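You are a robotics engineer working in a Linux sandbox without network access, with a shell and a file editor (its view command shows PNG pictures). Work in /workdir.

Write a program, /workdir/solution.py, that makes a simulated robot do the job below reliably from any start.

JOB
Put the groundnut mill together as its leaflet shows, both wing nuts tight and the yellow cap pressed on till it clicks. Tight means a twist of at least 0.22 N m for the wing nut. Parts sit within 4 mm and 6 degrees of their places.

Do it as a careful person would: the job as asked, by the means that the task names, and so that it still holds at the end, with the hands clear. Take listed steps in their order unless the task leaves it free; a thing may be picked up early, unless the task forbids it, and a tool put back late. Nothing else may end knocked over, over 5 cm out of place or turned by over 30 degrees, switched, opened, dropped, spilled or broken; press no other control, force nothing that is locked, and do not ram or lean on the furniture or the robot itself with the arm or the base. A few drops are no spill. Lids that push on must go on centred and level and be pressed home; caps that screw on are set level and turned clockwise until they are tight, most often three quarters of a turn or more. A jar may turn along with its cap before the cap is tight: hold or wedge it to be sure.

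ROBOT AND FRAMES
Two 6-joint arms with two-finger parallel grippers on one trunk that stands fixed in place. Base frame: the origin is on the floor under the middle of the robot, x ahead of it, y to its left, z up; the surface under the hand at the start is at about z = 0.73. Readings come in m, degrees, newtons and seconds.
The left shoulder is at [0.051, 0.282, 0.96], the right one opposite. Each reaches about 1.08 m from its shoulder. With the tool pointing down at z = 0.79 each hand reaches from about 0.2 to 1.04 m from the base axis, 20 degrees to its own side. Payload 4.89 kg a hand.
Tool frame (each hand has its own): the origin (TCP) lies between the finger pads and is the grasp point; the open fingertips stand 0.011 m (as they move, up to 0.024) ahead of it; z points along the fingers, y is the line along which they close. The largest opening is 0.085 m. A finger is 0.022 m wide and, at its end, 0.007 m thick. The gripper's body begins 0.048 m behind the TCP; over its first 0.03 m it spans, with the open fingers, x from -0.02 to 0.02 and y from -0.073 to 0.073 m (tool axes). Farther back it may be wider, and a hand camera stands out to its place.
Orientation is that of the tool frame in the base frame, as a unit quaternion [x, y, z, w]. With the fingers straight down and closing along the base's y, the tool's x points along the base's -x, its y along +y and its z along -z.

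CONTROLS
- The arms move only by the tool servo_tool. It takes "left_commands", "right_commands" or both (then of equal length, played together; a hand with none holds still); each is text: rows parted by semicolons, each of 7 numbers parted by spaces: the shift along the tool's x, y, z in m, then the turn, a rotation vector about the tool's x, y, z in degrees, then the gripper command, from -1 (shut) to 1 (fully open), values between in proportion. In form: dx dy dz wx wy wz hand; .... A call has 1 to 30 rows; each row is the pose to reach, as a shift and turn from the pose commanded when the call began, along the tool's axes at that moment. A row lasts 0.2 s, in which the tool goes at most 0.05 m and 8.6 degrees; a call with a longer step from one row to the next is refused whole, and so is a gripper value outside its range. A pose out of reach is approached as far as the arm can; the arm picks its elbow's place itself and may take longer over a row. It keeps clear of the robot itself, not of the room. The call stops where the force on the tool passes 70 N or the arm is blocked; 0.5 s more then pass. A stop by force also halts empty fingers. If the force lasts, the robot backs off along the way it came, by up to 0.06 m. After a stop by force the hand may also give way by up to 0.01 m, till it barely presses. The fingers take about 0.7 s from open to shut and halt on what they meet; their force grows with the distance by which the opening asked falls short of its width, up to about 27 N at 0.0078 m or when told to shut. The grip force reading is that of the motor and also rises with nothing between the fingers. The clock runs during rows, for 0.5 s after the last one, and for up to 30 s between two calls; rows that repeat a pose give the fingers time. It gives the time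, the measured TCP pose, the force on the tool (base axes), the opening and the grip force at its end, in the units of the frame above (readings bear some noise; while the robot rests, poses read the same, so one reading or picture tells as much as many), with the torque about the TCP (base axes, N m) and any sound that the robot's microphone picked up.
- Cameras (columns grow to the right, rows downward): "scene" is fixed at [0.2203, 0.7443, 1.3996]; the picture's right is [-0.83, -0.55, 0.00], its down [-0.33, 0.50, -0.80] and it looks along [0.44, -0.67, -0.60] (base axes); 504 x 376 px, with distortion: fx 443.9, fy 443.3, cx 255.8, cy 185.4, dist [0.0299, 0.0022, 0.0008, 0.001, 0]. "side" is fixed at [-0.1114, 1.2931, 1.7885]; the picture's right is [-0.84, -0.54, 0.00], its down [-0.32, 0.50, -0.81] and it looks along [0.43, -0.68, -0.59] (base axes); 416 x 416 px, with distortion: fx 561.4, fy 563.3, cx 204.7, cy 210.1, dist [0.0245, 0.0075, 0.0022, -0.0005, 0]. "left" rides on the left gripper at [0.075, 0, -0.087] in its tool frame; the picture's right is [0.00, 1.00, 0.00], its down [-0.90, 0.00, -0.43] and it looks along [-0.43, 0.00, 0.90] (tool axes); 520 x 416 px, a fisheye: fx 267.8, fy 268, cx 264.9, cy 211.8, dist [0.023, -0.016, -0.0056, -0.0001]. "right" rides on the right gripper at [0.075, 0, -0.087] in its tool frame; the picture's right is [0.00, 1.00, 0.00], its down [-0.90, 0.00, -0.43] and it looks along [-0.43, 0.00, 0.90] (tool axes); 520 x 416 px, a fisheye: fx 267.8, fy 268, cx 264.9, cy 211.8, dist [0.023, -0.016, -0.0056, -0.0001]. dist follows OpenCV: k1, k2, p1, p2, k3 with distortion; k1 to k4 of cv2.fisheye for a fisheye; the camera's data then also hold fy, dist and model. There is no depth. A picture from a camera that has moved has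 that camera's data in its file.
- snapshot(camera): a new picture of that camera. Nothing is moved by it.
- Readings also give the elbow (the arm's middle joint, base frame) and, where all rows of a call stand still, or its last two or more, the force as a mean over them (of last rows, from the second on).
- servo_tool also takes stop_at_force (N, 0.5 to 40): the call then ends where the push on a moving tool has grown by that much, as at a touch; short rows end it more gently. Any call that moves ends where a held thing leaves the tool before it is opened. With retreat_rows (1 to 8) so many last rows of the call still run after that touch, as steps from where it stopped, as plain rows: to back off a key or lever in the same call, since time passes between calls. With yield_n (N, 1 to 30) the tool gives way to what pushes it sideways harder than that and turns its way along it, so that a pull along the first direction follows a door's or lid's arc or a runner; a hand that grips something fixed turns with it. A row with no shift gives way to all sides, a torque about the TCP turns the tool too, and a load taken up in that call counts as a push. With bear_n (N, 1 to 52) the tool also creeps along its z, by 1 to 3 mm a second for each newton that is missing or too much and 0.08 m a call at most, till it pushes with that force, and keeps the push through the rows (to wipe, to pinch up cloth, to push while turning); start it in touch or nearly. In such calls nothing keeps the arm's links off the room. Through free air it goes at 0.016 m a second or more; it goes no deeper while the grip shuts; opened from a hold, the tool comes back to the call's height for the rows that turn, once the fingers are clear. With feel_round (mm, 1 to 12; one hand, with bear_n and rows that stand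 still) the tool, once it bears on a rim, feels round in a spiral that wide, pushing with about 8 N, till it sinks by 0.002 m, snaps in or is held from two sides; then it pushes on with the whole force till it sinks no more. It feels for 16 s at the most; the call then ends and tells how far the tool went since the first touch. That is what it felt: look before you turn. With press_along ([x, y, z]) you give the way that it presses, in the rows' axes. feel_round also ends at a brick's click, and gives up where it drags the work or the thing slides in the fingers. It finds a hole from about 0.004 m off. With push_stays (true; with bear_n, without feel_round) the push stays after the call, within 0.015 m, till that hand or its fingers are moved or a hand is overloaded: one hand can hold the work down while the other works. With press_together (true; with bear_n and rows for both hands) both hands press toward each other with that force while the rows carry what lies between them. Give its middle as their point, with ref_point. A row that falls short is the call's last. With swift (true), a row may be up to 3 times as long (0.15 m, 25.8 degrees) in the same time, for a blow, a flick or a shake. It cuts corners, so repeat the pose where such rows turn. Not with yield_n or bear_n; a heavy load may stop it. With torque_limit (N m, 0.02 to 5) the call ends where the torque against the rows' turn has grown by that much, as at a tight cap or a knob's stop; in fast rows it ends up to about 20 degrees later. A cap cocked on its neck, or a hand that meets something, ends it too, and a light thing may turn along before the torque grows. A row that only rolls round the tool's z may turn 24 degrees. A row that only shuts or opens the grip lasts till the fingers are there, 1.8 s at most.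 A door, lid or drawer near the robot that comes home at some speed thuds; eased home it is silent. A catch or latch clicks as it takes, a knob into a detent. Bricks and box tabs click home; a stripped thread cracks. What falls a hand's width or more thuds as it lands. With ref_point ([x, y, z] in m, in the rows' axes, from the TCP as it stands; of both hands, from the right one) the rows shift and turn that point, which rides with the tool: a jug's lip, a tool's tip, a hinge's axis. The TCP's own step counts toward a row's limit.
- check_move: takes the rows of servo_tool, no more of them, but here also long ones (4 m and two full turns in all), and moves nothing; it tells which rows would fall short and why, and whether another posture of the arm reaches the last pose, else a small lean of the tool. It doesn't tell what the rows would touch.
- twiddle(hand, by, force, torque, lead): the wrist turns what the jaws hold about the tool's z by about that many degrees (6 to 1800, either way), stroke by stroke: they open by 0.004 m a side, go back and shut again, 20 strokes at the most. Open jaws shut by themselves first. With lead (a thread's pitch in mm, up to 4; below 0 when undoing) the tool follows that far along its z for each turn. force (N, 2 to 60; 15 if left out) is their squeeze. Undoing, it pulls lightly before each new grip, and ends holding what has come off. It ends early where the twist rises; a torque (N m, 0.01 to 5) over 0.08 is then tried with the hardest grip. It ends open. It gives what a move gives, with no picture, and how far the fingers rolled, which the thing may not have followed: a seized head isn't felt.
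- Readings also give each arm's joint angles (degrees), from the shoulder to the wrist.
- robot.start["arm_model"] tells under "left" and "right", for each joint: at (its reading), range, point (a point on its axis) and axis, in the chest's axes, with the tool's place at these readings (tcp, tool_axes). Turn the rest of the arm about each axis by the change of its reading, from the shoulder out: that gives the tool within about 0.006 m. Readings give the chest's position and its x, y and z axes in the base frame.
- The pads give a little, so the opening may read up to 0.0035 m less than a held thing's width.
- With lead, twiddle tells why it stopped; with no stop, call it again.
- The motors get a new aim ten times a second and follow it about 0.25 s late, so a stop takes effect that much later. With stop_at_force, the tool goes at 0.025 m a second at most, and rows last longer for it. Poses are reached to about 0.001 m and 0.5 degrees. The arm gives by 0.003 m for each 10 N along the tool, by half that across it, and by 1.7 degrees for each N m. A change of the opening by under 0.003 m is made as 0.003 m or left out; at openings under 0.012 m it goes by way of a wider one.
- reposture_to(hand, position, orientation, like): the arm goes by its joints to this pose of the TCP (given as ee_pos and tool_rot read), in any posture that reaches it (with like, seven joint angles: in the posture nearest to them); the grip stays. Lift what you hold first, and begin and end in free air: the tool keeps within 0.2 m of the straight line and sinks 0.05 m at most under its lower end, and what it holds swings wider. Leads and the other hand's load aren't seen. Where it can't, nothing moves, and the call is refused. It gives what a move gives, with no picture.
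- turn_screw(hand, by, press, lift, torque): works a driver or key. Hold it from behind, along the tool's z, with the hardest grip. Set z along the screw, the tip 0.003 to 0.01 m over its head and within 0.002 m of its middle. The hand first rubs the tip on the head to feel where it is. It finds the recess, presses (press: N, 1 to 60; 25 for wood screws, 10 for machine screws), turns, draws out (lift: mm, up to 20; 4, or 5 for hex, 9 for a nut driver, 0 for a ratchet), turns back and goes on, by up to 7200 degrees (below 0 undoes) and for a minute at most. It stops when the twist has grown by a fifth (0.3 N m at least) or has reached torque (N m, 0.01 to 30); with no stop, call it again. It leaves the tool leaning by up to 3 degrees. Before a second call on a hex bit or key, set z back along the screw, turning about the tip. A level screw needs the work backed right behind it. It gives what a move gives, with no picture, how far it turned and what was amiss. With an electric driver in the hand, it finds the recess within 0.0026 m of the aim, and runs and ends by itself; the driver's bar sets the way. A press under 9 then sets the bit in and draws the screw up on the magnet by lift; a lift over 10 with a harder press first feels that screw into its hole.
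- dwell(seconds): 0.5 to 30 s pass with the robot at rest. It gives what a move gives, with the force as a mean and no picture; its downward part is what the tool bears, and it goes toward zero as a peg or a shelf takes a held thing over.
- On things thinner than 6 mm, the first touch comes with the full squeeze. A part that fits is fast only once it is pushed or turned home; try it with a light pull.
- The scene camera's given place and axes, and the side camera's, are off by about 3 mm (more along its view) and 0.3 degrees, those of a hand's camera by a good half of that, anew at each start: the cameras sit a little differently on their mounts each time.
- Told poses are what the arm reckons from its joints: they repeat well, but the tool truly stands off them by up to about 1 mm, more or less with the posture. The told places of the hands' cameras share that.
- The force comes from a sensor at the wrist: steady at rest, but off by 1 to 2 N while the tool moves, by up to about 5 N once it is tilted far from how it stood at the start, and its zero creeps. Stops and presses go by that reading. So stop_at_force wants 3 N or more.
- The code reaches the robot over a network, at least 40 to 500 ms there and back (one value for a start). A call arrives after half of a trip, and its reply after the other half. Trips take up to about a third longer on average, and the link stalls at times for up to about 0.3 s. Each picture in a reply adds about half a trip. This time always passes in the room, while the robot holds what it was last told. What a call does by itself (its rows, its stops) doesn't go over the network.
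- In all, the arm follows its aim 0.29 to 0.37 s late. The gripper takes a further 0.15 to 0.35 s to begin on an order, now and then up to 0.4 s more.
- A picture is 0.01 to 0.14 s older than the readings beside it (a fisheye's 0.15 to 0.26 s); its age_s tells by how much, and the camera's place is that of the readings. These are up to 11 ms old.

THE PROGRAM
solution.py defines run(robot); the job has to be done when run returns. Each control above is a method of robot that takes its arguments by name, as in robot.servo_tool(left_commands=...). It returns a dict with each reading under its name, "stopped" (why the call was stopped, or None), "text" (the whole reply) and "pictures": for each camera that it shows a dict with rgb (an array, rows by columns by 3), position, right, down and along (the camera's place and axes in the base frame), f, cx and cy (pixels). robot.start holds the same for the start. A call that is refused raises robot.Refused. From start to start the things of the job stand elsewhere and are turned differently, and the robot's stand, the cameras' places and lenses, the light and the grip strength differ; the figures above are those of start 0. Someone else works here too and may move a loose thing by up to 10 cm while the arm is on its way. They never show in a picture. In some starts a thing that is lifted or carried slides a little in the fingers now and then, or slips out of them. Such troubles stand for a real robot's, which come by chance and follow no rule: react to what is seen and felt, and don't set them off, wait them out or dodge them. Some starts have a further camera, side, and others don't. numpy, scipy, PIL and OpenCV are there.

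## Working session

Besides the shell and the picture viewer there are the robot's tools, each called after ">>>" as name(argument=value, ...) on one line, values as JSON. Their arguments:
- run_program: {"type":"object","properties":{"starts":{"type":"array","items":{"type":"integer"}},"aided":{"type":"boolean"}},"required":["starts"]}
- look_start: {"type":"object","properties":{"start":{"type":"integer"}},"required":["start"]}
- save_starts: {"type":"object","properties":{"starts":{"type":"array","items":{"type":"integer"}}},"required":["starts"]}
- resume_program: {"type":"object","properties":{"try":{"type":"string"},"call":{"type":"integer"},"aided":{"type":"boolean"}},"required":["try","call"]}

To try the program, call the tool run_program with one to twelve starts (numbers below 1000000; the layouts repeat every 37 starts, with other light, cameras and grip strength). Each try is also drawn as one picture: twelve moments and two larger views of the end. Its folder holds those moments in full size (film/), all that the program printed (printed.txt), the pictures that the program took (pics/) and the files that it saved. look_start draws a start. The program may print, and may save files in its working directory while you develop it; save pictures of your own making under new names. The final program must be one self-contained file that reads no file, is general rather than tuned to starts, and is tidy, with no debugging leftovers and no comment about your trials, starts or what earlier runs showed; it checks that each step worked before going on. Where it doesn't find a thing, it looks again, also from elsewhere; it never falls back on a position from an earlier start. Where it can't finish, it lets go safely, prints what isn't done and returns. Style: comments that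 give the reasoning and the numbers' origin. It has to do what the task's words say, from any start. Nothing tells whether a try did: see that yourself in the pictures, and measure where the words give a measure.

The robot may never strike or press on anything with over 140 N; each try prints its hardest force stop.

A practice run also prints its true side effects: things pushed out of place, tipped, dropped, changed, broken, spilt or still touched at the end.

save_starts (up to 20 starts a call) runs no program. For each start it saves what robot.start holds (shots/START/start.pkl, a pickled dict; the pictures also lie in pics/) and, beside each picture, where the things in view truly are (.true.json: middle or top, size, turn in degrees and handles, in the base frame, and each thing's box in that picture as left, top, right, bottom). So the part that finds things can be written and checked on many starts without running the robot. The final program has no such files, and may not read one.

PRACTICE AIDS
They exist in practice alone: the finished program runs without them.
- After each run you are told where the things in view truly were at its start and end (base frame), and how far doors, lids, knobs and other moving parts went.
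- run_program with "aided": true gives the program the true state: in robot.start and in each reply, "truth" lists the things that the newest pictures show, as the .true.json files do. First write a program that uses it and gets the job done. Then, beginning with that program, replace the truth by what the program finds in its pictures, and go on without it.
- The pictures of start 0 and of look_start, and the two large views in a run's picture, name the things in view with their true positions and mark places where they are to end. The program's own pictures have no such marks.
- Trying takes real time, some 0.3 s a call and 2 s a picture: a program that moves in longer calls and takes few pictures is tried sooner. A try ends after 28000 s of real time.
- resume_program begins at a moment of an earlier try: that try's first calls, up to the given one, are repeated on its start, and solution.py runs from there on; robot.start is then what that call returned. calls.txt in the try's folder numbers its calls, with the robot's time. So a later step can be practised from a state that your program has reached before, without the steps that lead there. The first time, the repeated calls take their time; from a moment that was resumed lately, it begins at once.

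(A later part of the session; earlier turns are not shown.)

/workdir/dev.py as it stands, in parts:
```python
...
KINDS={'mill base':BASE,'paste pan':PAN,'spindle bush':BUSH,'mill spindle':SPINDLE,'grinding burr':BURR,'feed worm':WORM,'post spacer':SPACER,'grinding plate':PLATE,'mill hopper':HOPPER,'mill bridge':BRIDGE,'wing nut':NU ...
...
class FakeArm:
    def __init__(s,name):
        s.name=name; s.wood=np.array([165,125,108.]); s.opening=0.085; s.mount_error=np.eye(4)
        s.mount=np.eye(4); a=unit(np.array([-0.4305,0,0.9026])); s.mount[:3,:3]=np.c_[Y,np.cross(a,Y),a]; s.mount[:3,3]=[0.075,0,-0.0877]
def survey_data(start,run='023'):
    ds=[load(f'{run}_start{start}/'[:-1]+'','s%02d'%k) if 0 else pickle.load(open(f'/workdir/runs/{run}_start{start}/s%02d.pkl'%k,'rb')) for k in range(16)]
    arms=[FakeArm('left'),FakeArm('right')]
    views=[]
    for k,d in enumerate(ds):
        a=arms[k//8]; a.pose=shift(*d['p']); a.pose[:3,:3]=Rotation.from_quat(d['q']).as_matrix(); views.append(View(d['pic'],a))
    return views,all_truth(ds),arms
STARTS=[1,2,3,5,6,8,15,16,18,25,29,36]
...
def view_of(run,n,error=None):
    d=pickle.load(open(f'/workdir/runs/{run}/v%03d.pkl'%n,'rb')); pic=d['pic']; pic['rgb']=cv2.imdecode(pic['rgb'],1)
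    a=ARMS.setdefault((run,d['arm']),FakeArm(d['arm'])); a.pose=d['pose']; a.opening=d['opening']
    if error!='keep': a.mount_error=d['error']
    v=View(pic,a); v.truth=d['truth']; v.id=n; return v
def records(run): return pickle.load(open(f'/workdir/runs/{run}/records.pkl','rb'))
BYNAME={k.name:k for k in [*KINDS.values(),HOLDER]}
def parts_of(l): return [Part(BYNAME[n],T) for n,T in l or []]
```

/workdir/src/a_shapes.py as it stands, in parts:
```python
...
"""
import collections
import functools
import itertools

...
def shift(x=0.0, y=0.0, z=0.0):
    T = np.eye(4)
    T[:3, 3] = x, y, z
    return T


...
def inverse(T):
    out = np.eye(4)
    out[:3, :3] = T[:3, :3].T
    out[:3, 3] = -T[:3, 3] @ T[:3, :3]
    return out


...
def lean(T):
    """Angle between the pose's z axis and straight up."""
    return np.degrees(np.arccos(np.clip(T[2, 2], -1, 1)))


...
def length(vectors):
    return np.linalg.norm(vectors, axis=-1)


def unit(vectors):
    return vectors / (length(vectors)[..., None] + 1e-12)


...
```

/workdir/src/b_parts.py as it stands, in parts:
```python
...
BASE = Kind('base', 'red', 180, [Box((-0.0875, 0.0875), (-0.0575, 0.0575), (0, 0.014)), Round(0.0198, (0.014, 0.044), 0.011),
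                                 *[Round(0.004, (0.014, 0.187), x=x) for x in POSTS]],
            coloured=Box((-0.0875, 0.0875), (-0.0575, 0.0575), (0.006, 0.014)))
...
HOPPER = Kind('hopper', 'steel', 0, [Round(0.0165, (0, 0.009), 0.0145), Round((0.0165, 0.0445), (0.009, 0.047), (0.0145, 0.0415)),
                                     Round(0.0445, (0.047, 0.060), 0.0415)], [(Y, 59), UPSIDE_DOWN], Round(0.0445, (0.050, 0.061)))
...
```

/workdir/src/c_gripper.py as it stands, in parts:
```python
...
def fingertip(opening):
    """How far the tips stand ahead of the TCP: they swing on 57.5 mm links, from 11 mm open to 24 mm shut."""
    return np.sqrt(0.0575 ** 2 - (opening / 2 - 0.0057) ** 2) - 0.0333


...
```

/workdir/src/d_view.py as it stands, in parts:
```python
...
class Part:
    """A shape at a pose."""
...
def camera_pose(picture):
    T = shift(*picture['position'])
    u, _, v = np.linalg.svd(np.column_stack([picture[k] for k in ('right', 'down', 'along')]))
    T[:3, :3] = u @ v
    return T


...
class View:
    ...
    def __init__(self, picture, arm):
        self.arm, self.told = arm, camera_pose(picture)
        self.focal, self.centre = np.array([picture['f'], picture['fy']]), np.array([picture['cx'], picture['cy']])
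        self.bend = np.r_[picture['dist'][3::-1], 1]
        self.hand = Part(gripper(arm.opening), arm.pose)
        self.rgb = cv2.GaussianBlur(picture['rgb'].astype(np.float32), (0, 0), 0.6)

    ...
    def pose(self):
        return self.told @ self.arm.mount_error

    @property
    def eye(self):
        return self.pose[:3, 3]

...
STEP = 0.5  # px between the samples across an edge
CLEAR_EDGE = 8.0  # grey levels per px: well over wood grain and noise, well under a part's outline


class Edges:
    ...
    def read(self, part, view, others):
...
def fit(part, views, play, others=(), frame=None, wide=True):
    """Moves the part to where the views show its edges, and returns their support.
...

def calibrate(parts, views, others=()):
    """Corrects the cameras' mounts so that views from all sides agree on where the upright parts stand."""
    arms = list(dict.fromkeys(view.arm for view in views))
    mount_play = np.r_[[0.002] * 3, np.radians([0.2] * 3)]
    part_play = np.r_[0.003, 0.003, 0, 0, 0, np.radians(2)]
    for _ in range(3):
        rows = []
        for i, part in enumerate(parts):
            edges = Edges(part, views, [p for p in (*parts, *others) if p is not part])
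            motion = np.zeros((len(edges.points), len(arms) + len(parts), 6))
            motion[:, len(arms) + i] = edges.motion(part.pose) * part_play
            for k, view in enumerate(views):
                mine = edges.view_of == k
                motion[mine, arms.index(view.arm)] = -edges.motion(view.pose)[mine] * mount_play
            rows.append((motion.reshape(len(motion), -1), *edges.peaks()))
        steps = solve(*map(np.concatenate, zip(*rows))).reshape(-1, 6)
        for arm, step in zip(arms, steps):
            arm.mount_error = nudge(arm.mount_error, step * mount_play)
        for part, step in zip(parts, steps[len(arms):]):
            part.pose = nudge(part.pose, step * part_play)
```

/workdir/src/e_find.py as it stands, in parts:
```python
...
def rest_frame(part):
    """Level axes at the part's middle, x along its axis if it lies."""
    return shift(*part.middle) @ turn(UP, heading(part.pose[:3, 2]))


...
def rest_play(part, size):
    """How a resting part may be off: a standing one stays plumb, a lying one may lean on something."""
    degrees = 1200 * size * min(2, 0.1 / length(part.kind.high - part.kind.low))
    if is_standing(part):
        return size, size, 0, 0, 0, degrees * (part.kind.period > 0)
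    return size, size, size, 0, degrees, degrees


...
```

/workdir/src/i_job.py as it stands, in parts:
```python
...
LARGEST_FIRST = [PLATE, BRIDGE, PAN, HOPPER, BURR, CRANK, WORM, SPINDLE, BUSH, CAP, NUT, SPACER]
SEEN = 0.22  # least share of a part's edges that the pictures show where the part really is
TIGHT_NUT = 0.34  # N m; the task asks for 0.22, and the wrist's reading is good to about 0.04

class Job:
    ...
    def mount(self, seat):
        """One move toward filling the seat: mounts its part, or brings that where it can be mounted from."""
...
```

View /workdir/runs/024_start39/film.png

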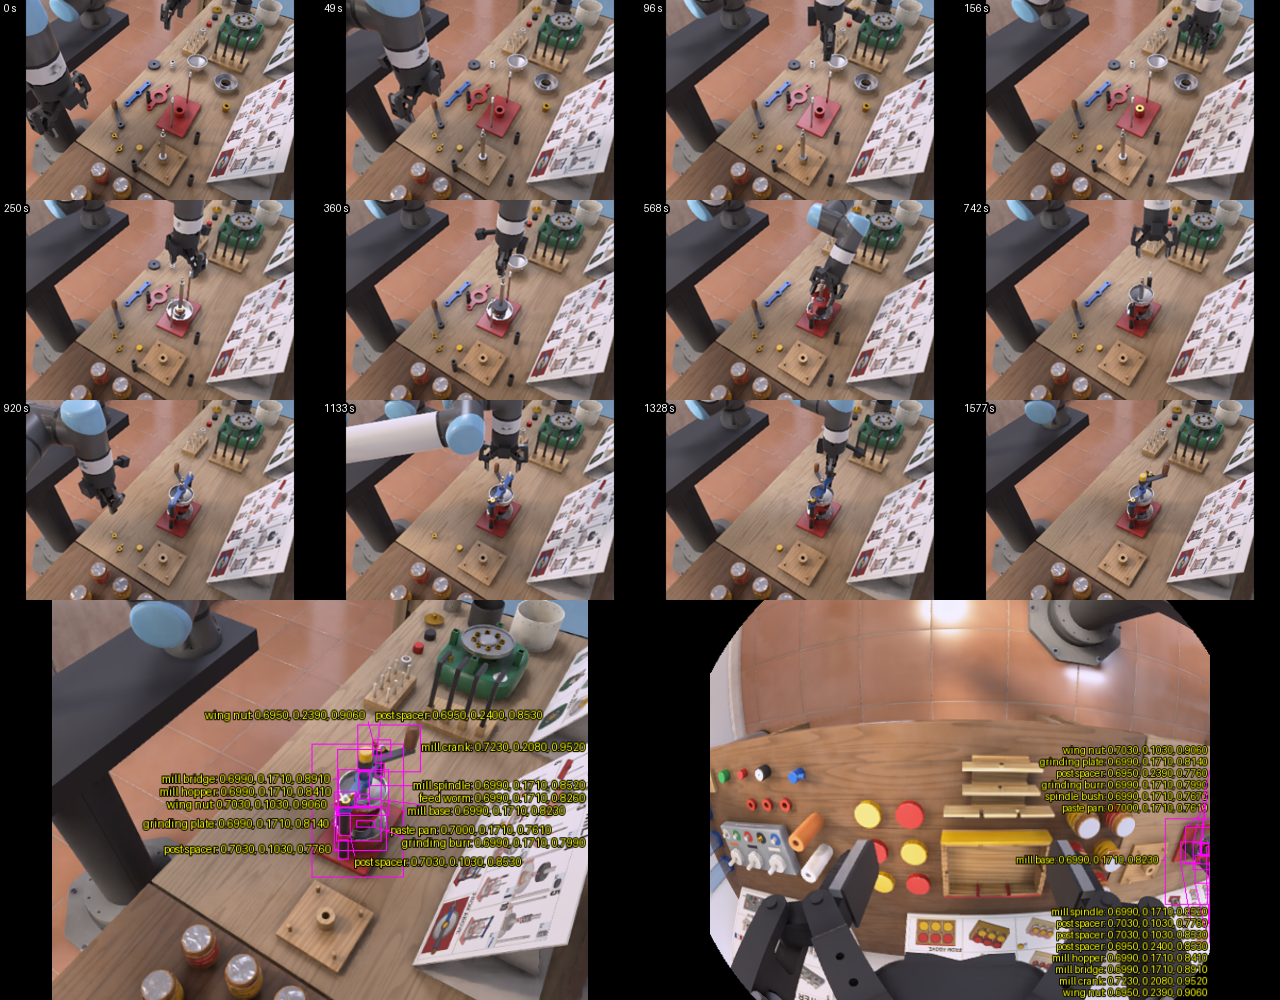

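```bash
cd /workdir && cat runs/024_start39/printed.txt; grep -v '   \. ' runs/024_start39/log.txt | grep -E 'GRIPPED|LOAD|HOVER|SEATED|CALIB' | sed -e 's/\[[0-9, ]*\] cpu.*//' -e 's/\[0\.[0-9]* *[-0-9. ]*\] //' | cut -c1-150 | head -70
```

```text
Trying again: there is no way to take the bridge.
Trying again: the left arm fell short.
The mill is together.
 104.8 CALIBRATED base ERR [-0.6 -0.7  0.5] yaw 0.2 tilt 0/0.0 mount [-1.39  3.65 -0.65] [-0.07  0.06 -0.04] 
 111.9 HOVER bush sup 0.37 moved [0.9 0.8 0. ] rot [0. 0. 0.] ERR [ 0.6 -0.5  0. ] tilt 0/0.0 
 122.0 GRIPPED bush ERR [ 0.3 -0.2  0. ] tilt 0/0.0 
 129.3 LOAD bush sup 0.39 moved [ 1.  -0.3 -2.2] rot [ 0.1 -0.1  0. ] ERR [-0.2 -0.9  2.3] tilt 0/0.3 
 149.2 SEATED bush sup 0.56 moved [ 0.  -0.   0.7] rot [0. 0. 0.] ERR [-0.6 -1.   0.7] tilt 0/0.0 
 158.7 HOVER pan sup 0.41 moved [0.1 0.1 0. ] rot [0. 0. 0.] ERR [-0.6  0.1  0. ] tilt 0/0.0 
 168.7 GRIPPED pan ERR [-0.3 -0.5  0. ] tilt 0/0.0 
 178.0 LOAD pan sup 0.39 moved [ 0.8 -0.2 -1.4] rot [-0.2 -3.5 -0. ] ERR [-0.6 -0.5  1.6] tilt 0/3.7 
 200.6 SEATED pan sup 0.66 moved [ 0.6 -0.2  2.1] rot [0. 0. 0.] ERR [ 0.2 -0.9  2.1] tilt 0/0.0 
 205.7 HOVER spindle [ 0.7499 -0.0321  0.8427] sup 0.32 moved [-1.  -3.3  0. ] rot [  0.    0.  -20.3] ERR [-0.1 -2.1 -0.2] yaw 8.2 tilt 0/0.0 
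 211.7 HOVER spindle [ 0.7498 -0.0297  0.8427] sup 0.41 moved [-0.2  2.4  0. ] rot [ 0.   0.  -0.7] ERR [-0.2  0.3 -0.2] yaw 7.4 tilt 0/0.0 
 222.8 GRIPPED spindle [ 0.75   -0.0298  0.8427] ERR [ 0.   0.2 -0.3] yaw -0.6 tilt 0/0.0 
 230.1 LOAD spindle sup 0.41 moved [-0.4 -0.1 -1.6] rot [-0.1  0.8  0. ] ERR [-0.   0.8  1.9] yaw 0.1 tilt 0/0.6 
 249.7 SEATED spindle sup 0.44 moved [0.  0.1 2.9] rot [0. 0. 0.] ERR [-0.7 -0.6  2.6] yaw -3.1 tilt 0/0.0 
 258.4 HOVER burr sup 0.43 moved [ 2.3 -0.8  0. ] rot [ 0.   0.  -2.6] ERR [ 2.3 -1.2  0.5] yaw 1.4 tilt 0/0.0 
 268.8 GRIPPED burr ERR [ 2.3 -0.1  0.5] yaw 1.4 tilt 0/0.0 
 277.3 LOAD burr sup 0.52 moved [ 1.1 -0.5 -1.2] rot [ 0.1 -2.2  0. ] ERR [ 1.  -1.4  1.6] yaw 1.7 tilt 0/2.4 
 304.7 SEATED burr sup 0.40 moved [-0.1  0.   2. ] rot [0. 0. 0.] ERR [ 0.1 -0.7  2.5] yaw 5.1 tilt 0/0.0 
 313.3 HOVER worm sup 0.46 moved [-0.9  1.1  0. ] rot [0.  0.  5.7] ERR [-2.2 -0.3  0. ] yaw -4.4 tilt 0/0.0 
 317.2 HOVER worm sup 0.38 moved [2.3 0.7 0. ] rot [0.  0.  3.4] ERR [0.1 0.4 0. ] yaw -1.0 tilt 0/0.0 
 327.1 GRIPPED worm ERR [ 1.1  0.5 -0. ] yaw -1.0 tilt 0/0.0 
 335.8 LOAD worm sup 0.47 moved [-5.3 -0.6  2.8] rot [ 0.  -4.8  0. ] ERR [ 6.5  0.8 -2.9] yaw -0.4 tilt 0/4.6 
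 407.8 SEATED worm sup 0.47 moved [0.4 0.5 6.2] rot [0. 0. 0.] ERR [-0.5 -0.7  6.2] yaw 13.6 tilt 0/0.0 
 417.2 HOVER spacer sup 0.48 moved [0.6 0.3 0. ] rot [0. 0. 0.] ERR [ 0.6 -0.   0. ] tilt 0/0.0 
 427.0 GRIPPED spacer ERR [ 0.7 -0.2  0. ] tilt 1/0.0 
 435.3 LOAD spacer sup 0.49 moved [-1.  -0.  -0.7] rot [-0.3  0.5 -0. ] ERR [1.7 1.  0.2] tilt 0/0.8 
 470.1 SEATED spacer sup 0.46 moved [ 0.8 -0.2  2. ] rot [0. 0. 0.] ERR [-0.2 -0.7  2. ] tilt 0/0.0 
 478.7 HOVER spacer [ 0.6863 -0.1025  0.762 ] sup 0.60 moved [ 0.4 -1.1  0. ] rot ERR [ 1.3 -0.5  0. ] tilt 0/0.0 
 488.6 GRIPPED spacer [ 0.6863 -0.102   0.762 ] ERR [ 1.3 -0.   0. ] tilt 0/0.0 
 497.7 LOAD spacer sup 0.57 moved [ 0.2 -0.3 -1.2] rot [-0.1  0.2  0. ] ERR [1.  0.3 0.5] tilt 0/0.4 
 517.8 SEATED spacer sup 0.50 moved [ 0.2 -0.1  1.4] rot [0. 0. 0.] ERR [ 0.1 -0.8  1.4] tilt 0/0.0 
 528.2 HOVER plate sup 0.37 moved [0.3 0.9 0. ] rot [0. 0. 0.] ERR [-0.5  0.2  0. ] yaw -0.3 tilt 0/0.0 
 538.0 GRIPPED plate ERR [ 0.1  0.3 -0. ] yaw -0.3 tilt 0/0.0 
 546.3 LOAD plate sup 0.41 moved [ 1.3  0.2 -3. ] rot [-0.2 -2.3  0.3] ERR [-0.   1.   3.6] yaw -0.0 tilt 0/2.6 
 578.9 SEATED plate sup 0.49 moved [-0.  -0.3  1.4] rot [ 0.   0.  -0.2] ERR [-0.5 -0.9  1.4] yaw -0.1 tilt 0/0.0 
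 587.2 HOVER hopper sup 0.40 moved [2.2 0.5 0. ] rot [0. 0. 0.] ERR [1.7 0.4 0. ] tilt 0/0.0 
 597.0 GRIPPED hopper ERR [ 0.8 -0.3 -2. ] tilt 2/0.0 
 606.3 LOAD hopper sup 0.51 moved [-1.3  0.8 -4.6] rot [-4.5 -0.  -0. ] ERR [-1.1  0.7  2.1] tilt 3/3.0 
 635.4 SEATED hopper sup 0.81 moved [ 0.6 -0.8  2.6] rot [ 0.  0. -0.] ERR [ 0.3 -0.5  2.6] tilt 0/0.0 
 646.7 HOVER spacer sup 0.59 moved [-0.4 -2.9  0. ] rot [0. 0. 0.] ERR [-0.7 -2.8  0. ] tilt 0/0.0 
 656.6 GRIPPED spacer ERR [-0.3 -2.9  0. ] tilt 0/0.0 
 664.5 LOAD spacer sup 0.50 moved [-0.7 -0.3  0.3] rot [0.3 1.3 0. ] ERR [-0.4 -3.1 -0.3] tilt 0/1.1 
 696.9 SEATED spacer sup 0.55 moved [ 0.1 -0.6  2. ] rot [ 0.  0. -0.] ERR [-0.6 -1.3  1. ] tilt 0/0.0 
 706.6 HOVER spacer [ 0.8641 -0.0478  0.762 ] sup 0.60 moved [ 0.5 -3.4  0. ] rot ERR [ 0.1 -2.8  0. ] tilt 0/0.0 
 708.9 HOVER spacer [ 0.8641 -0.048   0.762 ] sup 0.63 moved [ 0.  -0.2  0. ] rot ERR [ 0.1 -3.   0. ] tilt 0/0.0 
 718.8 GRIPPED spacer [ 0.8639 -0.048   0.762 ] ERR [-0.1 -3.   0. ] tilt 0/0.0 
 728.1 LOAD spacer sup 0.59 moved [-0.4 -0.1 -0.4] rot [-0.1  1.9  0. ] ERR [ 1.1 -2.8  0.4] tilt 0/1.7 
 747.9 SEATED spacer sup 0.59 moved [-0.4  0.8  2.6] rot [0. 0. 0.] ERR [-0.4 -0.4  1.6] tilt 0/0.0 
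 755.9 HOVER crank sup 0.38 moved [0.2 1.  0. ] rot [0.  0.  0.9] ERR [ 0.9 -0.2  0. ] yaw 0.2 tilt 0/0.0 
 765.8 GRIPPED crank ERR [ 0.4  0.1 -0. ] yaw 0.2 tilt 0/0.0 
 862.3 CALIBRATED base ERR [0.2 0.6 0.5] yaw 0.4 tilt 0/0.0 mount [ 0.75  0.63 -2.32] [-0.14  0.23 -0.29] 
 870.3 HOVER bridge sup 0.43 moved [2.4 2.5 0. ] rot [0.  0.  0.1] ERR [0.2 1.5 0. ] yaw 0.1 tilt 0/0.0 
 872.1 HOVER bridge sup 0.46 moved [ 0.3 -0.   0. ] rot [0.  0.  0.1] ERR [0.5 1.5 0. ] yaw 0.2 tilt 0/0.0 
 882.0 GRIPPED bridge ERR [ 0.1  1.5 -0. ] yaw 0.2 tilt 0/0.0 
 890.3 LOAD bridge sup 0.43 moved [ 0.6  0.1 -0.4] rot [ 0.4 -1.9 -0.6] ERR [0.1 1.3 0.8] yaw 0.7 tilt 0/2.2 
 914.4 SEATED bridge sup 0.53 moved [-0.1 -0.5 -0.3] rot [0.  0.  0.1] ERR [ 0.   0.2 -0.3] yaw 0.5 tilt 0/0.0 
 923.1 HOVER wing nut [ 0.5946 -0.0725  0.7388] sup 0.43 moved [ 0.1 -0.9  0. ] rot ERR [ 0.6 -1.5 -0.2] yaw 0.8 tilt 0/0.0 
 932.9 GRIPPED wing nut [ 0.5946 -0.0725  0.7387] ERR [-0.4 -1.5 -0.3] yaw 0.8 tilt 0/0.0 
 940.6 LOAD wing nut sup 0.41 moved [-0.2  0.7 -1.7] rot [0.1 0.6 0.4] ERR [ 0.5 -1.3  1.6] yaw 1.1 tilt 0/0.8 
1132.9 SEATED wing nut sup 0.40 moved [-0.2 -0.   2.5] rot [ 0.   0.  15.9] ERR [0.1 0.6 2.3] yaw -14.3 tilt 0/0.0 
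1161.0 HOVER wing nut [ 0.545  -0.0395  0.7388] sup 0.39 moved [ 1.7 -1.3  0. ] rot ERR [ 2.  -1.5 -0.2] yaw 1.9 tilt 0/0.0 
1170.9 GRIPPED wing nut [ 0.5449 -0.0399  0.7388] ERR [ 1.9  0.1 -0.2] yaw 0.9 tilt 0/0.0 
1180.0 LOAD wing nut sup 0.39 moved [ 0.4 -0.2 -1.7] rot [0.1 0.6 0.8] ERR [2.2 0.8 1.6] yaw 0.6 tilt 1/1.0 
1370.3 SEATED wing nut sup 0.50 moved [0.  0.9 2.3] rot [ 0.   0.  30.8] ERR [0.3 0.2 2.1] yaw -0.6 tilt 0/0.0 
1377.8 HOVER crank sup 0.40 moved [0.2 0.6 0. ] rot [ 0.   0.  -0.2] ERR [1.  0.2 0. ] yaw 0.5 tilt 0/0.0 
1387.8 GRIPPED crank ERR [ 0.5 -0.2  0. ] yaw 0.5 tilt 0/0.0 
1397.1 LOAD crank sup 0.41 moved [ 0.6 -0.4 -2.3] rot [-0.2 -2.2 -0.3] ERR [-0.5 -1.1  2. ] yaw 1.1 tilt 0/2.4 
1444.7 SEATED crank sup 0.31 moved [ 5.  -1.6  2.5] rot [ 0.   0.  -8.2] ERR [-1.4 -0.6  3.5] yaw -1.3 tilt 3/0.0 
1454.0 HOVER cap [ 0.654  -0.0323  0.739 ] sup 0.66 moved [ 0.8 -1.   0. ] rot  
1464.0 GRIPPED cap [ 0.6539 -0.0324  0.739 ]  
```

```bash
cd /workdir && cat > t_m.py <<'E'
exec(open('/workdir/dev.py').read())
M=[]
for n in range(1,150,3):
    v=view_of('024_start39',n); m=inverse(v.hand.pose)@v.told; M.append(m); print(n,v.arm.name,(m[:3,3]*1e3).round(2),m[:3,2],'%.4f'%v.arm.opening) if n%4==1 else 0
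for s in STARTS[:6]:
    views,_,_=survey_data(s)
    for part in (views[:8],views[8:]):
        m=np.mean([inverse(v.hand.pose)@v.told for v in part],0); print(s,(m[:3,3]*1e3).round(2),m[:3,2])
E
python3 t_m.py; cat start0/pics/000_left.json
```

```text
1 left [ 75.5  -1.  -87.9] [-0.4308  0.0004  0.9024] 0.0850
13 right [ 74.6   0.4 -87.4] [-0.4312  0.0005  0.9023] 0.0850
25 left [ 76.04  -0.33 -88.02] [-0.4301  0.      0.9028] 0.0428
37 left [ 75.93   0.46 -87.87] [-0.4307 -0.0002  0.9025] 0.0127
49 left [ 75.38  -0.53 -88.1 ] [-0.43   -0.0009  0.9028] 0.0248
61 left [ 74.47  -0.57 -87.92] [-0.4302 -0.0001  0.9027] 0.0850
73 left [ 74.4   -0.14 -87.99] [-0.4294  0.0003  0.9031] 0.0179
85 left [ 75.2  -0.7 -87.9] [-0.4303 -0.0001  0.9027] 0.0850
97 right [ 74.38   0.43 -87.75] [-0.4291  0.0018  0.9032] 0.0850
109 right [ 74.38  -0.32 -87.59] [-0.4316 -0.0002  0.9021] 0.0439
121 left [ 75.64   0.41 -87.59] [-0.4306 -0.0015  0.9026] 0.0850
133 left [ 75.21  -0.65 -88.18] [-0.43    0.0005  0.9028] 0.0220
145 left [ 75.45  -0.57 -87.9 ] [-0.4305  0.0003  0.9026] 0.0850
1 [ 74.79  -0.09 -87.74] [-0.4302 -0.0003  0.9027]
1 [ 75.37  -0.11 -87.64] [-0.4305 -0.0004  0.9026]
2 [ 75.32   0.22 -87.79] [-0.4303  0.0012  0.9027]
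2 [ 74.78  -0.4  -87.43] [-0.43    0.0007  0.9028]
3 [ 75.61   0.23 -87.37] [-0.4302 -0.0009  0.9027]
3 [ 75.43  -0.31 -87.8 ] [-0.4305 -0.0014  0.9026]
5 [ 75.13  -0.48 -88.01] [-0.4301 -0.0006  0.9028]
5 [ 75.02   0.18 -87.75] [-0.4302 -0.0003  0.9027]
6 [ 74.84  -0.11 -87.82] [-0.4307  0.0003  0.9025]
6 [ 75.37   0.   -87.64] [-0.4307  0.      0.9025]
8 [ 75.32  -0.18 -87.68] [-0.4302  0.001   0.9027]
8 [ 74.76   0.12 -87.4 ] [-0.4299  0.0008  0.9029]
{"position": [0.5926, 0.2462, 1.1245], "right": [-0.0008, 1.0, 0.0003], "down": [0.903, 0.0006, 0.4296], "along": [0.4296, 0.0006, -0.903], "f": 267.8, "cx": 264.9, "cy": 211.8, "fy": 268.0, "dist": [0.023, -0.016, -0.0056, -0.0001], "model": "fisheye", "age_s": 0.177}
```

```bash
cd /workdir && cat > t_m.py <<'E'
exec(open('/workdir/dev.py').read())
run='024_start39'
R=records(run)
NOM=np.eye(4); a=unit(np.array([-0.4303,0,0.9027])); NOM[:3,:3]=np.c_[Y,np.cross(a,Y),a]; NOM[:3,3]=[0.0751,0,-0.0877]
recs=[r for r in R if r['tag']=='mill' and r['mill']]
for mode in (0,0.5,1):
    V=[]
    for r in recs:
        for n in r['views']:
            v=view_of(run,n,'keep')
            if v.arm.name!='left' or n<21: continue
            v.others=parts_of(r['mill'][1:]); alt=v.hand.pose@NOM
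            v.d=(alt-v.told)[:3,3]
            v.told=v.told if mode==0 else alt if mode==1 else shift(*v.d/2)@v.told
            V.append(v)
    V=V[:26]
    V[0].arm.mount_error=shift(-0.0014,0.0027,-0.0024)
    base=parts_of(recs[1]['mill'])[0]
    for _ in range(2): calibrate([base],V[:8],[])
    out=[]
    for v in V:
        b=Part(BASE,base.pose); s=fit(b,[v],(0.002,0.002,0,0,0,0),v.others); out.append([*(b.pose-base.pose)[:2,3]*1e3,*v.d[:2]*1e3,s])
    out=np.array(out); print(mode,out[:,:2].std(0),'corr',np.corrcoef(out[:,0],out[:,2])[0,1],np.corrcoef(out[:,1],out[:,3])[0,1],V[0].arm.mount_error[:3,3]*1e3)
    if mode==0: print(out.round(2)[:14])
E
python3 t_m.py
```

```text
0 [0.1526 0.2128] corr -0.13549704253345787 -0.3425413838101653 [-1.3715  3.4211 -0.5575]
[[-0.07 -0.17  0.27  0.72  0.57]
 [ 0.03  0.18  0.31  0.55  0.53]
 [-0.08 -0.13  0.44  0.7   0.55]
 [-0.11  0.46  0.27  0.57  0.56]
 [ 0.13 -0.05  0.54  0.43  0.54]
 [-0.06 -0.04  0.69  0.48  0.48]
 [-0.03  0.03  0.49  0.55  0.49]
 [ 0.22 -0.02  0.39  0.86  0.45]
 [ 0.2  -0.04  0.37  0.41  0.51]
 [ 0.11  0.24  0.28  0.56  0.44]
 [ 0.13  0.12  0.29  0.89  0.44]
 [ 0.16  0.05  0.74  0.43  0.47]
 [ 0.24 -0.1   0.4   0.57  0.49]
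 [-0.   -0.08  0.37  0.79  0.44]]
0.5 [0.1645 0.1954] corr 0.36207187296960947 0.02087027005645843 [-1.4346  3.4174 -0.6672]
1 [0.2318 0.2623] corr 0.160731634138707 0.06427593244936969 [-1.2113  3.3959 -0.7896]
```

```bash
cd /workdir && cat > t_m.py <<'E'
exec(open('/workdir/dev.py').read())
run='024_start39'
NOM=np.eye(4); a=unit(np.array([-0.4303,0,0.9027])); NOM[:3,:3]=np.c_[Y,np.cross(a,Y),a]; NOM[:3,3]=[0.0751,0,-0.0877]
def rep(V,name):
    D=np.array([np.r_[((v.hand.pose@NOM)-v.told)[:3,3]*1e3,Rotation.from_matrix((v.hand.pose@NOM)[:3,:3]@v.told[:3,:3].T).as_rotvec(degrees=True)] for v in V])
    print(name,len(V),D.mean(0).round(2),D.std(0).round(2))
V=[view_of(run,n) for n in range(1,155)]
for n in ('left','right'): rep([v for v in V if v.arm.name==n],n)
for s in STARTS[:6]:
    views,_,_=survey_data(s); rep(views[:8],s); rep(views[8:],s)
E
python3 t_m.py
```

```text
left 115 [ 0.43  0.6  -0.18 -0.    0.03  0.02] [0.18 0.18 0.16 0.04 0.05 0.05]
right 39 [-0.46 -0.51  0.08  0.    0.01  0.01] [0.2  0.15 0.21 0.05 0.04 0.05]
1 8 [-0.52  0.08 -0.08  0.01 -0.    0.02] [0.07 0.14 0.12 0.02 0.04 0.06]
1 8 [0.52 0.09 0.08 0.03 0.01 0.05] [0.33 0.09 0.18 0.02 0.03 0.04]
2 8 [ 0.32 -0.41 -0.07 -0.09  0.   -0.02] [0.13 0.26 0.17 0.07 0.06 0.05]
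2 8 [-0.38  0.5   0.25 -0.06 -0.02 -0.01] [0.14 0.23 0.18 0.03 0.03 0.04]
3 8 [ 0.04 -0.35  0.35  0.04 -0.02  0.06] [0.25 0.55 0.06 0.03 0.03 0.06]
3 8 [ 0.57  0.52 -0.06  0.05 -0.04  0.1 ] [0.15 0.13 0.2  0.07 0.02 0.04]
5 8 [ 0.16  0.78 -0.31  0.09 -0.01 -0.02] [0.15 0.28 0.18 0.04 0.04 0.03]
5 8 [-0.04 -0.51 -0.06  0.11 -0.   -0.02] [0.21 0.17 0.19 0.04 0.05 0.02]
6 8 [-0.58  0.05 -0.17  0.02  0.03 -0.02] [0.17 0.18 0.13 0.05 0.04 0.04]
6 8 [ 0.57  0.03  0.09 -0.    0.03 -0.02] [0.19 0.14 0.17 0.05 0.05 0.04]
8 8 [ 0.39  0.25  0.05 -0.07 -0.05 -0.05] [0.08 0.24 0.13 0.05 0.04 0.03]
8 8 [-0.5  -0.21  0.27 -0.07 -0.05 -0.02] [0.11 0.23 0.1  0.06 0.07 0.04]
```

```bash
cd /workdir && python3 - <<'E'
import re
p='src/d_view.py'; s=open(p).read()
s=s.replace("""        self.arm, self.told = arm, camera_pose(picture)
""","""        self.arm = arm
""")
s=s.replace("""        return self.told @ self.arm.mount_error
""","""        \"\"\"Taken from the tool's reading, not the picture's own: then what that reading is off by cancels in a grip.\"\"\"
        return self.hand.pose @ self.arm.mount
""")
i=s.index('def calibrate(')
s=s[:i]+'''def calibrate(views):
    """Corrects an arm's camera mount by where it sees its own open fingers, which are alike in all the views."""
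    view = copy.copy(views[0])
    view.rgb, view.hand = np.median([v.rgb for v in views], axis=0), Part(FINGER_EDGES, view.hand.pose)
    fingers = Part(FINGER_EDGES, view.hand.pose)
    support = fit(fingers, [view], (0.002, 0.002, 0.002, 0, 0, 0), frame=view.pose)
    support = max(support, fit(fingers, [view], (0.001, 0.001, 0.001, 0, 0, 0.15), frame=view.pose, wide=False))
    if support > SEEN:
        view.arm.mount = inverse(fingers.pose) @ view.pose
    return support > SEEN
'''
s=s.replace("""CLEAR_EDGE = 8.0  # grey levels per px: well over wood grain and noise, well under a part's outline
""","""CLEAR_EDGE = 8.0  # grey levels per px: well over wood grain and noise, well under a part's outline
SEEN = 0.22  # least share of a part's edges that the pictures show where the part really is
""")
open(p,'w').write(s)
p='src/a_shapes.py'; s=open(p).read()
s=s.replace("import collections\n","import collections\nimport copy\n")
open(p,'w').write(s)
p='src/c_gripper.py'; s=open(p).read()
s+='''

class FingerEdges:
    """The edges of the wide open fingers that the hand's own camera shows, in the tool frame."""
    ENDS = np.array([[(0.0113, 0.0491, -0.0235), (0.0113, 0.0491, 0.0065)], [(0.0113, 0.0440, -0.0235), (0.0113, 0.0440, 0.0065)],
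                     [(0.0108, 0.0440, 0.0079), (0.0108, 0.0490, 0.0079)], [(0.0113, 0.0450, -0.0269), (0.0113, 0.0490, -0.0269)],
                     [(0.0063, 0.0425, 0.0105), (-0.0057, 0.0425, 0.0105)], [(-0.0107, 0.0426, 0.0035), (-0.0107, 0.0426, -0.0175)]])

    def edges(self, eye):
        ends = np.vstack([self.ENDS, self.ENDS * (1, -1, 1)])
        return np.vstack([np.linspace(a, b, 10) for a, b in ends]), np.repeat(unit(ends[:, 1] - ends[:, 0]), 10, axis=0)

    def hides(self, points, eye):
        return np.zeros(len(points), bool)


FINGER_EDGES = FingerEdges()
'''
open(p,'w').write(s)
p='src/i_job.py'; s=open(p).read()
s=s.replace("SEEN = 0.22  # least share of a part's edges that the pictures show where the part really is\n","")
open(p,'w').write(s)
p='dev.py'; s=open(p).read()
s=s.replace("    if error!='keep': a.mount_error=d['error']\n","    if 'mount' in d and error!='keep': a.mount=d['mount']\n").replace("[0.075,0,-0.0877]","[0.0751,0,-0.0877]")
open(p,'w').write(s)
E
cat > t_m.py <<'E'
exec(open('/workdir/dev.py').read())
run='024_start39'
NOM=FakeArm('x').mount
def show(a,tag):
    e=a.mount@inverse(NOM); print(tag,((a.mount-NOM)[:3,3]*1e3).round(2),Rotation.from_matrix(e[:3,:3]).as_rotvec(degrees=True).round(2))
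for ids in (range(1,13),range(13,21),range(1,7),range(7,13),range(13,17),range(17,21)):
    V=[view_of(run,n) for n in ids]; V[0].arm.mount=NOM; ok=calibrate(V); show(V[0].arm,ok)
for s in STARTS[:5]:
    views,_,arms=survey_data(s)
    for part in (views[:4],views[4:8],views[8:12],views[12:]): part[0].arm.mount=NOM; show(part[0].arm,(s,calibrate(part)))
E
python3 t_m.py
```

```text
True [-3.06 -1.48  1.27] [ 0.02 -0.   -0.04]
True [ 0.22  1.4  -0.58] [ 0.04  0.   -0.09]
True [-3.06 -1.43  1.24] [-0.01 -0.    0.02]
True [-3.06 -1.54  1.32] [ 0.05  0.   -0.1 ]
True [ 0.23  1.42 -0.55] [ 0.03 -0.   -0.07]
True [ 0.23  1.37 -0.61] [ 0.05  0.   -0.11]
(1, np.True_) [-1.53 -0.07  2.43] [-0.05  0.    0.11]
(1, np.True_) [-1.48 -0.11  2.43] [-0.03 -0.    0.06]
(1, np.True_) [ 1.27  2.32 -2.81] [-0.04 -0.    0.08]
(1, np.True_) [ 1.27  2.35 -2.85] [-0.06  0.    0.12]
(2, np.True_) [-0.28 -0.88 -0.79] [ 0.03  0.   -0.06]
(2, np.True_) [-0.32 -0.93 -0.74] [ 0.04  0.   -0.08]
(2, np.True_) [ 1.14 -0.18 -2.71] [ 0.01 -0.   -0.03]
(2, np.True_) [ 1.12 -0.19 -2.68] [ 0.01 -0.   -0.03]
(3, np.True_) [-0.53  0.45 -3.76] [-0.02 -0.    0.04]
(3, np.True_) [-0.55  0.42 -3.85] [-0.02 -0.    0.04]
(3, np.True_) [ 1.    0.15 -2.81] [ 0.01 -0.   -0.02]
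(3, np.True_) [ 1.02  0.18 -2.8 ] [-0.01  0.    0.02]
(5, np.True_) [-1.46 -0.28 -0.81] [-0.05  0.    0.11]
(5, np.True_) [-1.45 -0.26 -0.83] [-0.06  0.    0.12]
(5, np.True_) [ 0.21 -1.3   1.21] [-0.01 -0.    0.02]
(5, np.True_) [ 0.2  -1.29  1.27] [-0.03  0.    0.05]
(6, np.True_) [-1.41  1.02 -0.37] [ 0.05 -0.   -0.1 ]
(6, np.True_) [-1.3   0.98 -0.41] [ 0.04  0.   -0.09]
(6, np.True_) [-1.58  0.45  1.09] [-0.04  0.    0.08]
(6, np.True_) [-1.56  0.51  1.07] [-0.06 -0.    0.13]
```

```bash
cd /workdir && python3 - <<'E'
p='src/d_view.py'; s=open(p).read()
s=s.replace("""    support = fit(fingers, [view], (0.002, 0.002, 0.002, 0, 0, 0), frame=view.pose)
    support = max(support, fit(fingers, [view], (0.001, 0.001, 0.001, 0, 0, 0.15), frame=view.pose, wide=False))
    if support > SEEN:
        view.arm.mount = inverse(fingers.pose) @ view.pose
    return support > SEEN
""","""    if fit(fingers, [view], (0.002, 0.002, 0.002, 0, 0, 0), frame=view.pose) > SEEN:
        view.arm.mount = inverse(fingers.pose) @ view.pose
""")
open(p,'w').write(s)
E
cat >> dev.py <<'E'
NAMES={k.name:n for n,k in KINDS.items()}
def truth_of(part,views):
    c=[t for v in views for t in v.truth if t['name']==NAMES.get(part.kind.name)]
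    return min(c,key=lambda t:length(part.middle-t['centre'])) if c else None
def calibrate_run(run):
    V=[view_of(run,n,'keep') for n in range(1,21)]
    for name in ('left','right'): calibrate([v for v in V if v.arm.name==name])
E
cat > t_m.py <<'E'
exec(open('/workdir/dev.py').read())
run='024_start39'; calibrate_run(run)
for r in records(run):
    if r['tag'] not in ('hover','load','seated','mill'): continue
    V=[view_of(run,n,'keep') for n in r['views']]; p=Part(BYNAME[r['part'][0]],r['before']); mill=parts_of(r['mill']); loose=parts_of(r['loose'])
    oth=[o for o in mill+loose if 0.002<length(o.middle-p.middle)<0.2 or o.kind is not p.kind]
    if r['tag']=='hover': s=fit(p,V,rest_play(p,0.002),oth,rest_frame(p))
    elif r['tag']=='load':
        fr=V[0].hand.pose@shift(z=fingertip(V[0].arm.opening)-0.005); s=fit(p,V,(0.0015,0.0004,0.001,2.0 if p.kind is HOPPER else 0.5,2.0,1.0*(p.kind.period>60)),mill,fr)
    elif r['tag']=='mill':
        if len(mill)%4: continue
        s=fit(p,V,(0.002,0.002,0.002,0,0,0.8),mill[1:])
    else: s=fit(p,V,(0.001,0.001,0.002,0,0,10*(p.kind.period>60)),mill[:-1])
    t=truth_of(p,V)
    if t: print(r['tag'][:4],V[0].arm.name[0],p.kind.name,'%.2f'%s,((p.middle-t['centre'])*1e3).round(1),'%.1f/%s'%(lean(p.pose),t['tilt']),end=' | ' if r['tag']!='seated' else '\n')
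E
python3 t_m.py
```

```text
hove l bush 0.43 [-0.  -0.9  0. ] 0.0/0 | load l bush 0.38 [ 0.1 -0.5 -0.8] 0.5/0 | seat l bush 0.62 [-0.5 -0.5 -3.5] 0.0/0
hove l pan 0.44 [-0.2 -0.1  0. ] 0.0/0 | load l pan 0.43 [-0.   0.  -1.9] 3.6/0 | seat l pan 0.69 [ 0.4 -0.4 -2. ] 0.0/0
hove l spindle 0.31 [ 0.4  0.  -0.2] 0.0/0 | hove l spindle 0.41 [-0.5 -0.6 -0.2] 0.0/0 | load l spindle 0.41 [ 0.2  0.4 -0.1] 0.3/0 | mill l base 0.47 [-0.3 -0.3 -2.4] 0.0/0 | seat l spindle 0.43 [-0.5 -0.1 -1.1] 0.0/0
hove l burr 0.51 [ 0.6 -0.1  0.5] 0.0/0 | load l burr 0.52 [ 0.2  0.1 -1.4] 1.2/0 | seat l burr 0.41 [ 0.5 -0.3 -2.1] 0.0/0
hove l worm 0.40 [-0.4 -1.6  0. ] 0.0/0 | hove l worm 0.34 [-1.6 -1.3  0. ] 0.0/0 | load l worm 0.42 [ 4.9  0.7 -3.3] 5.3/0 | seat l worm 0.44 [-0.3  0.1  2.1] 0.0/0
hove l spacer 0.43 [-0.2 -0.7  0. ] 0.0/0 | load l spacer 0.49 [ 1.   0.8 -2.3] 0.2/0 | seat l spacer 0.51 [-0.2 -0.9 -2.9] 0.0/0
hove l spacer 0.56 [-0.4 -0.2  0. ] 0.0/0 | load l spacer 0.57 [ 1.1  0.6 -2.6] 0.4/0 | mill l base 0.42 [-0.1 -0.2 -3. ] 0.0/0 | seat l spacer 0.52 [ 0.6 -0.1 -3.3] 0.0/0
hove l plate 0.48 [-0.3 -0.6  0. ] 0.0/0 | load l plate 0.42 [ 0.  -0.   0.5] 2.4/0 | seat l plate 0.46 [-0.2 -0.3 -3.2] 0.0/0
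hove l hopper 0.51 [ 0.1 -0.1  0. ] 0.0/0 | load l hopper 0.52 [ 0.6 -0.4 -0.6] 2.9/3 | seat l hopper 0.82 [ 0.5  0.  -1. ] 0.0/0
hove l spacer 0.56 [-0.1 -0.3  0. ] 0.0/0 | load l spacer 0.49 [ 0.1 -1.7 -2.9] 0.6/0 | seat l spacer 0.57 [-0.4 -0.9 -3.3] 0.0/0
hove l spacer 0.54 [-0.1 -0.4  0. ] 0.0/0 | hove l spacer 0.58 [-0.2 -0.2  0. ] 0.0/0 | load l spacer 0.58 [ 1.5 -2.4 -2.6] 1.4/0 | mill l base 0.39 [ 0.  -0.4 -1.2] 0.0/0 | seat l spacer 0.62 [-0.2  0.4 -2.4] 0.0/0
hove l crank 0.39 [ 0.3 -0.9  0. ] 0.0/0 | mill l base 0.42 [-0.5 -0.1 -1. ] 0.0/0 | mill r base 0.43 [-0.1  0.1 -1.8] 0.0/0 | hove r bridge 0.38 [-0.4 -0.6  0. ] 0.0/0 | hove r bridge 0.44 [-0.1 -0.1  0. ] 0.0/0 | load r bridge 0.43 [-0.5  1.  -1.5] 1.8/0 | seat r bridge 0.53 [-0.3 -0.4 -2.5] 0.0/0
hove r wing nut 0.43 [ 0.6 -1.  -0.2] 0.0/0 | load r wing nut 0.41 [-0.1 -0.6  1.1] 1.5/0 | seat r wing nut 0.39 [-1.  -0.3 -0.1] 0.0/0
hove l wing nut 0.43 [ 0.5 -0.9 -0.2] 0.0/0 | load l wing nut 0.40 [ 1.5  0.8 -0.1] 1.1/1 | seat l wing nut 0.47 [ 0.8  0.5 -1.6] 0.0/0
hove l crank 0.42 [ 0.9 -0.7  0. ] 0.0/0 | load l crank 0.46 [-0.6 -0.6  0.4] 0.4/0 | mill l base 0.42 [ 0.1  0.5 -1.9] 0.0/0 | seat l crank 0.08 [-4.6  1.   1.4] 0.0/3
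```

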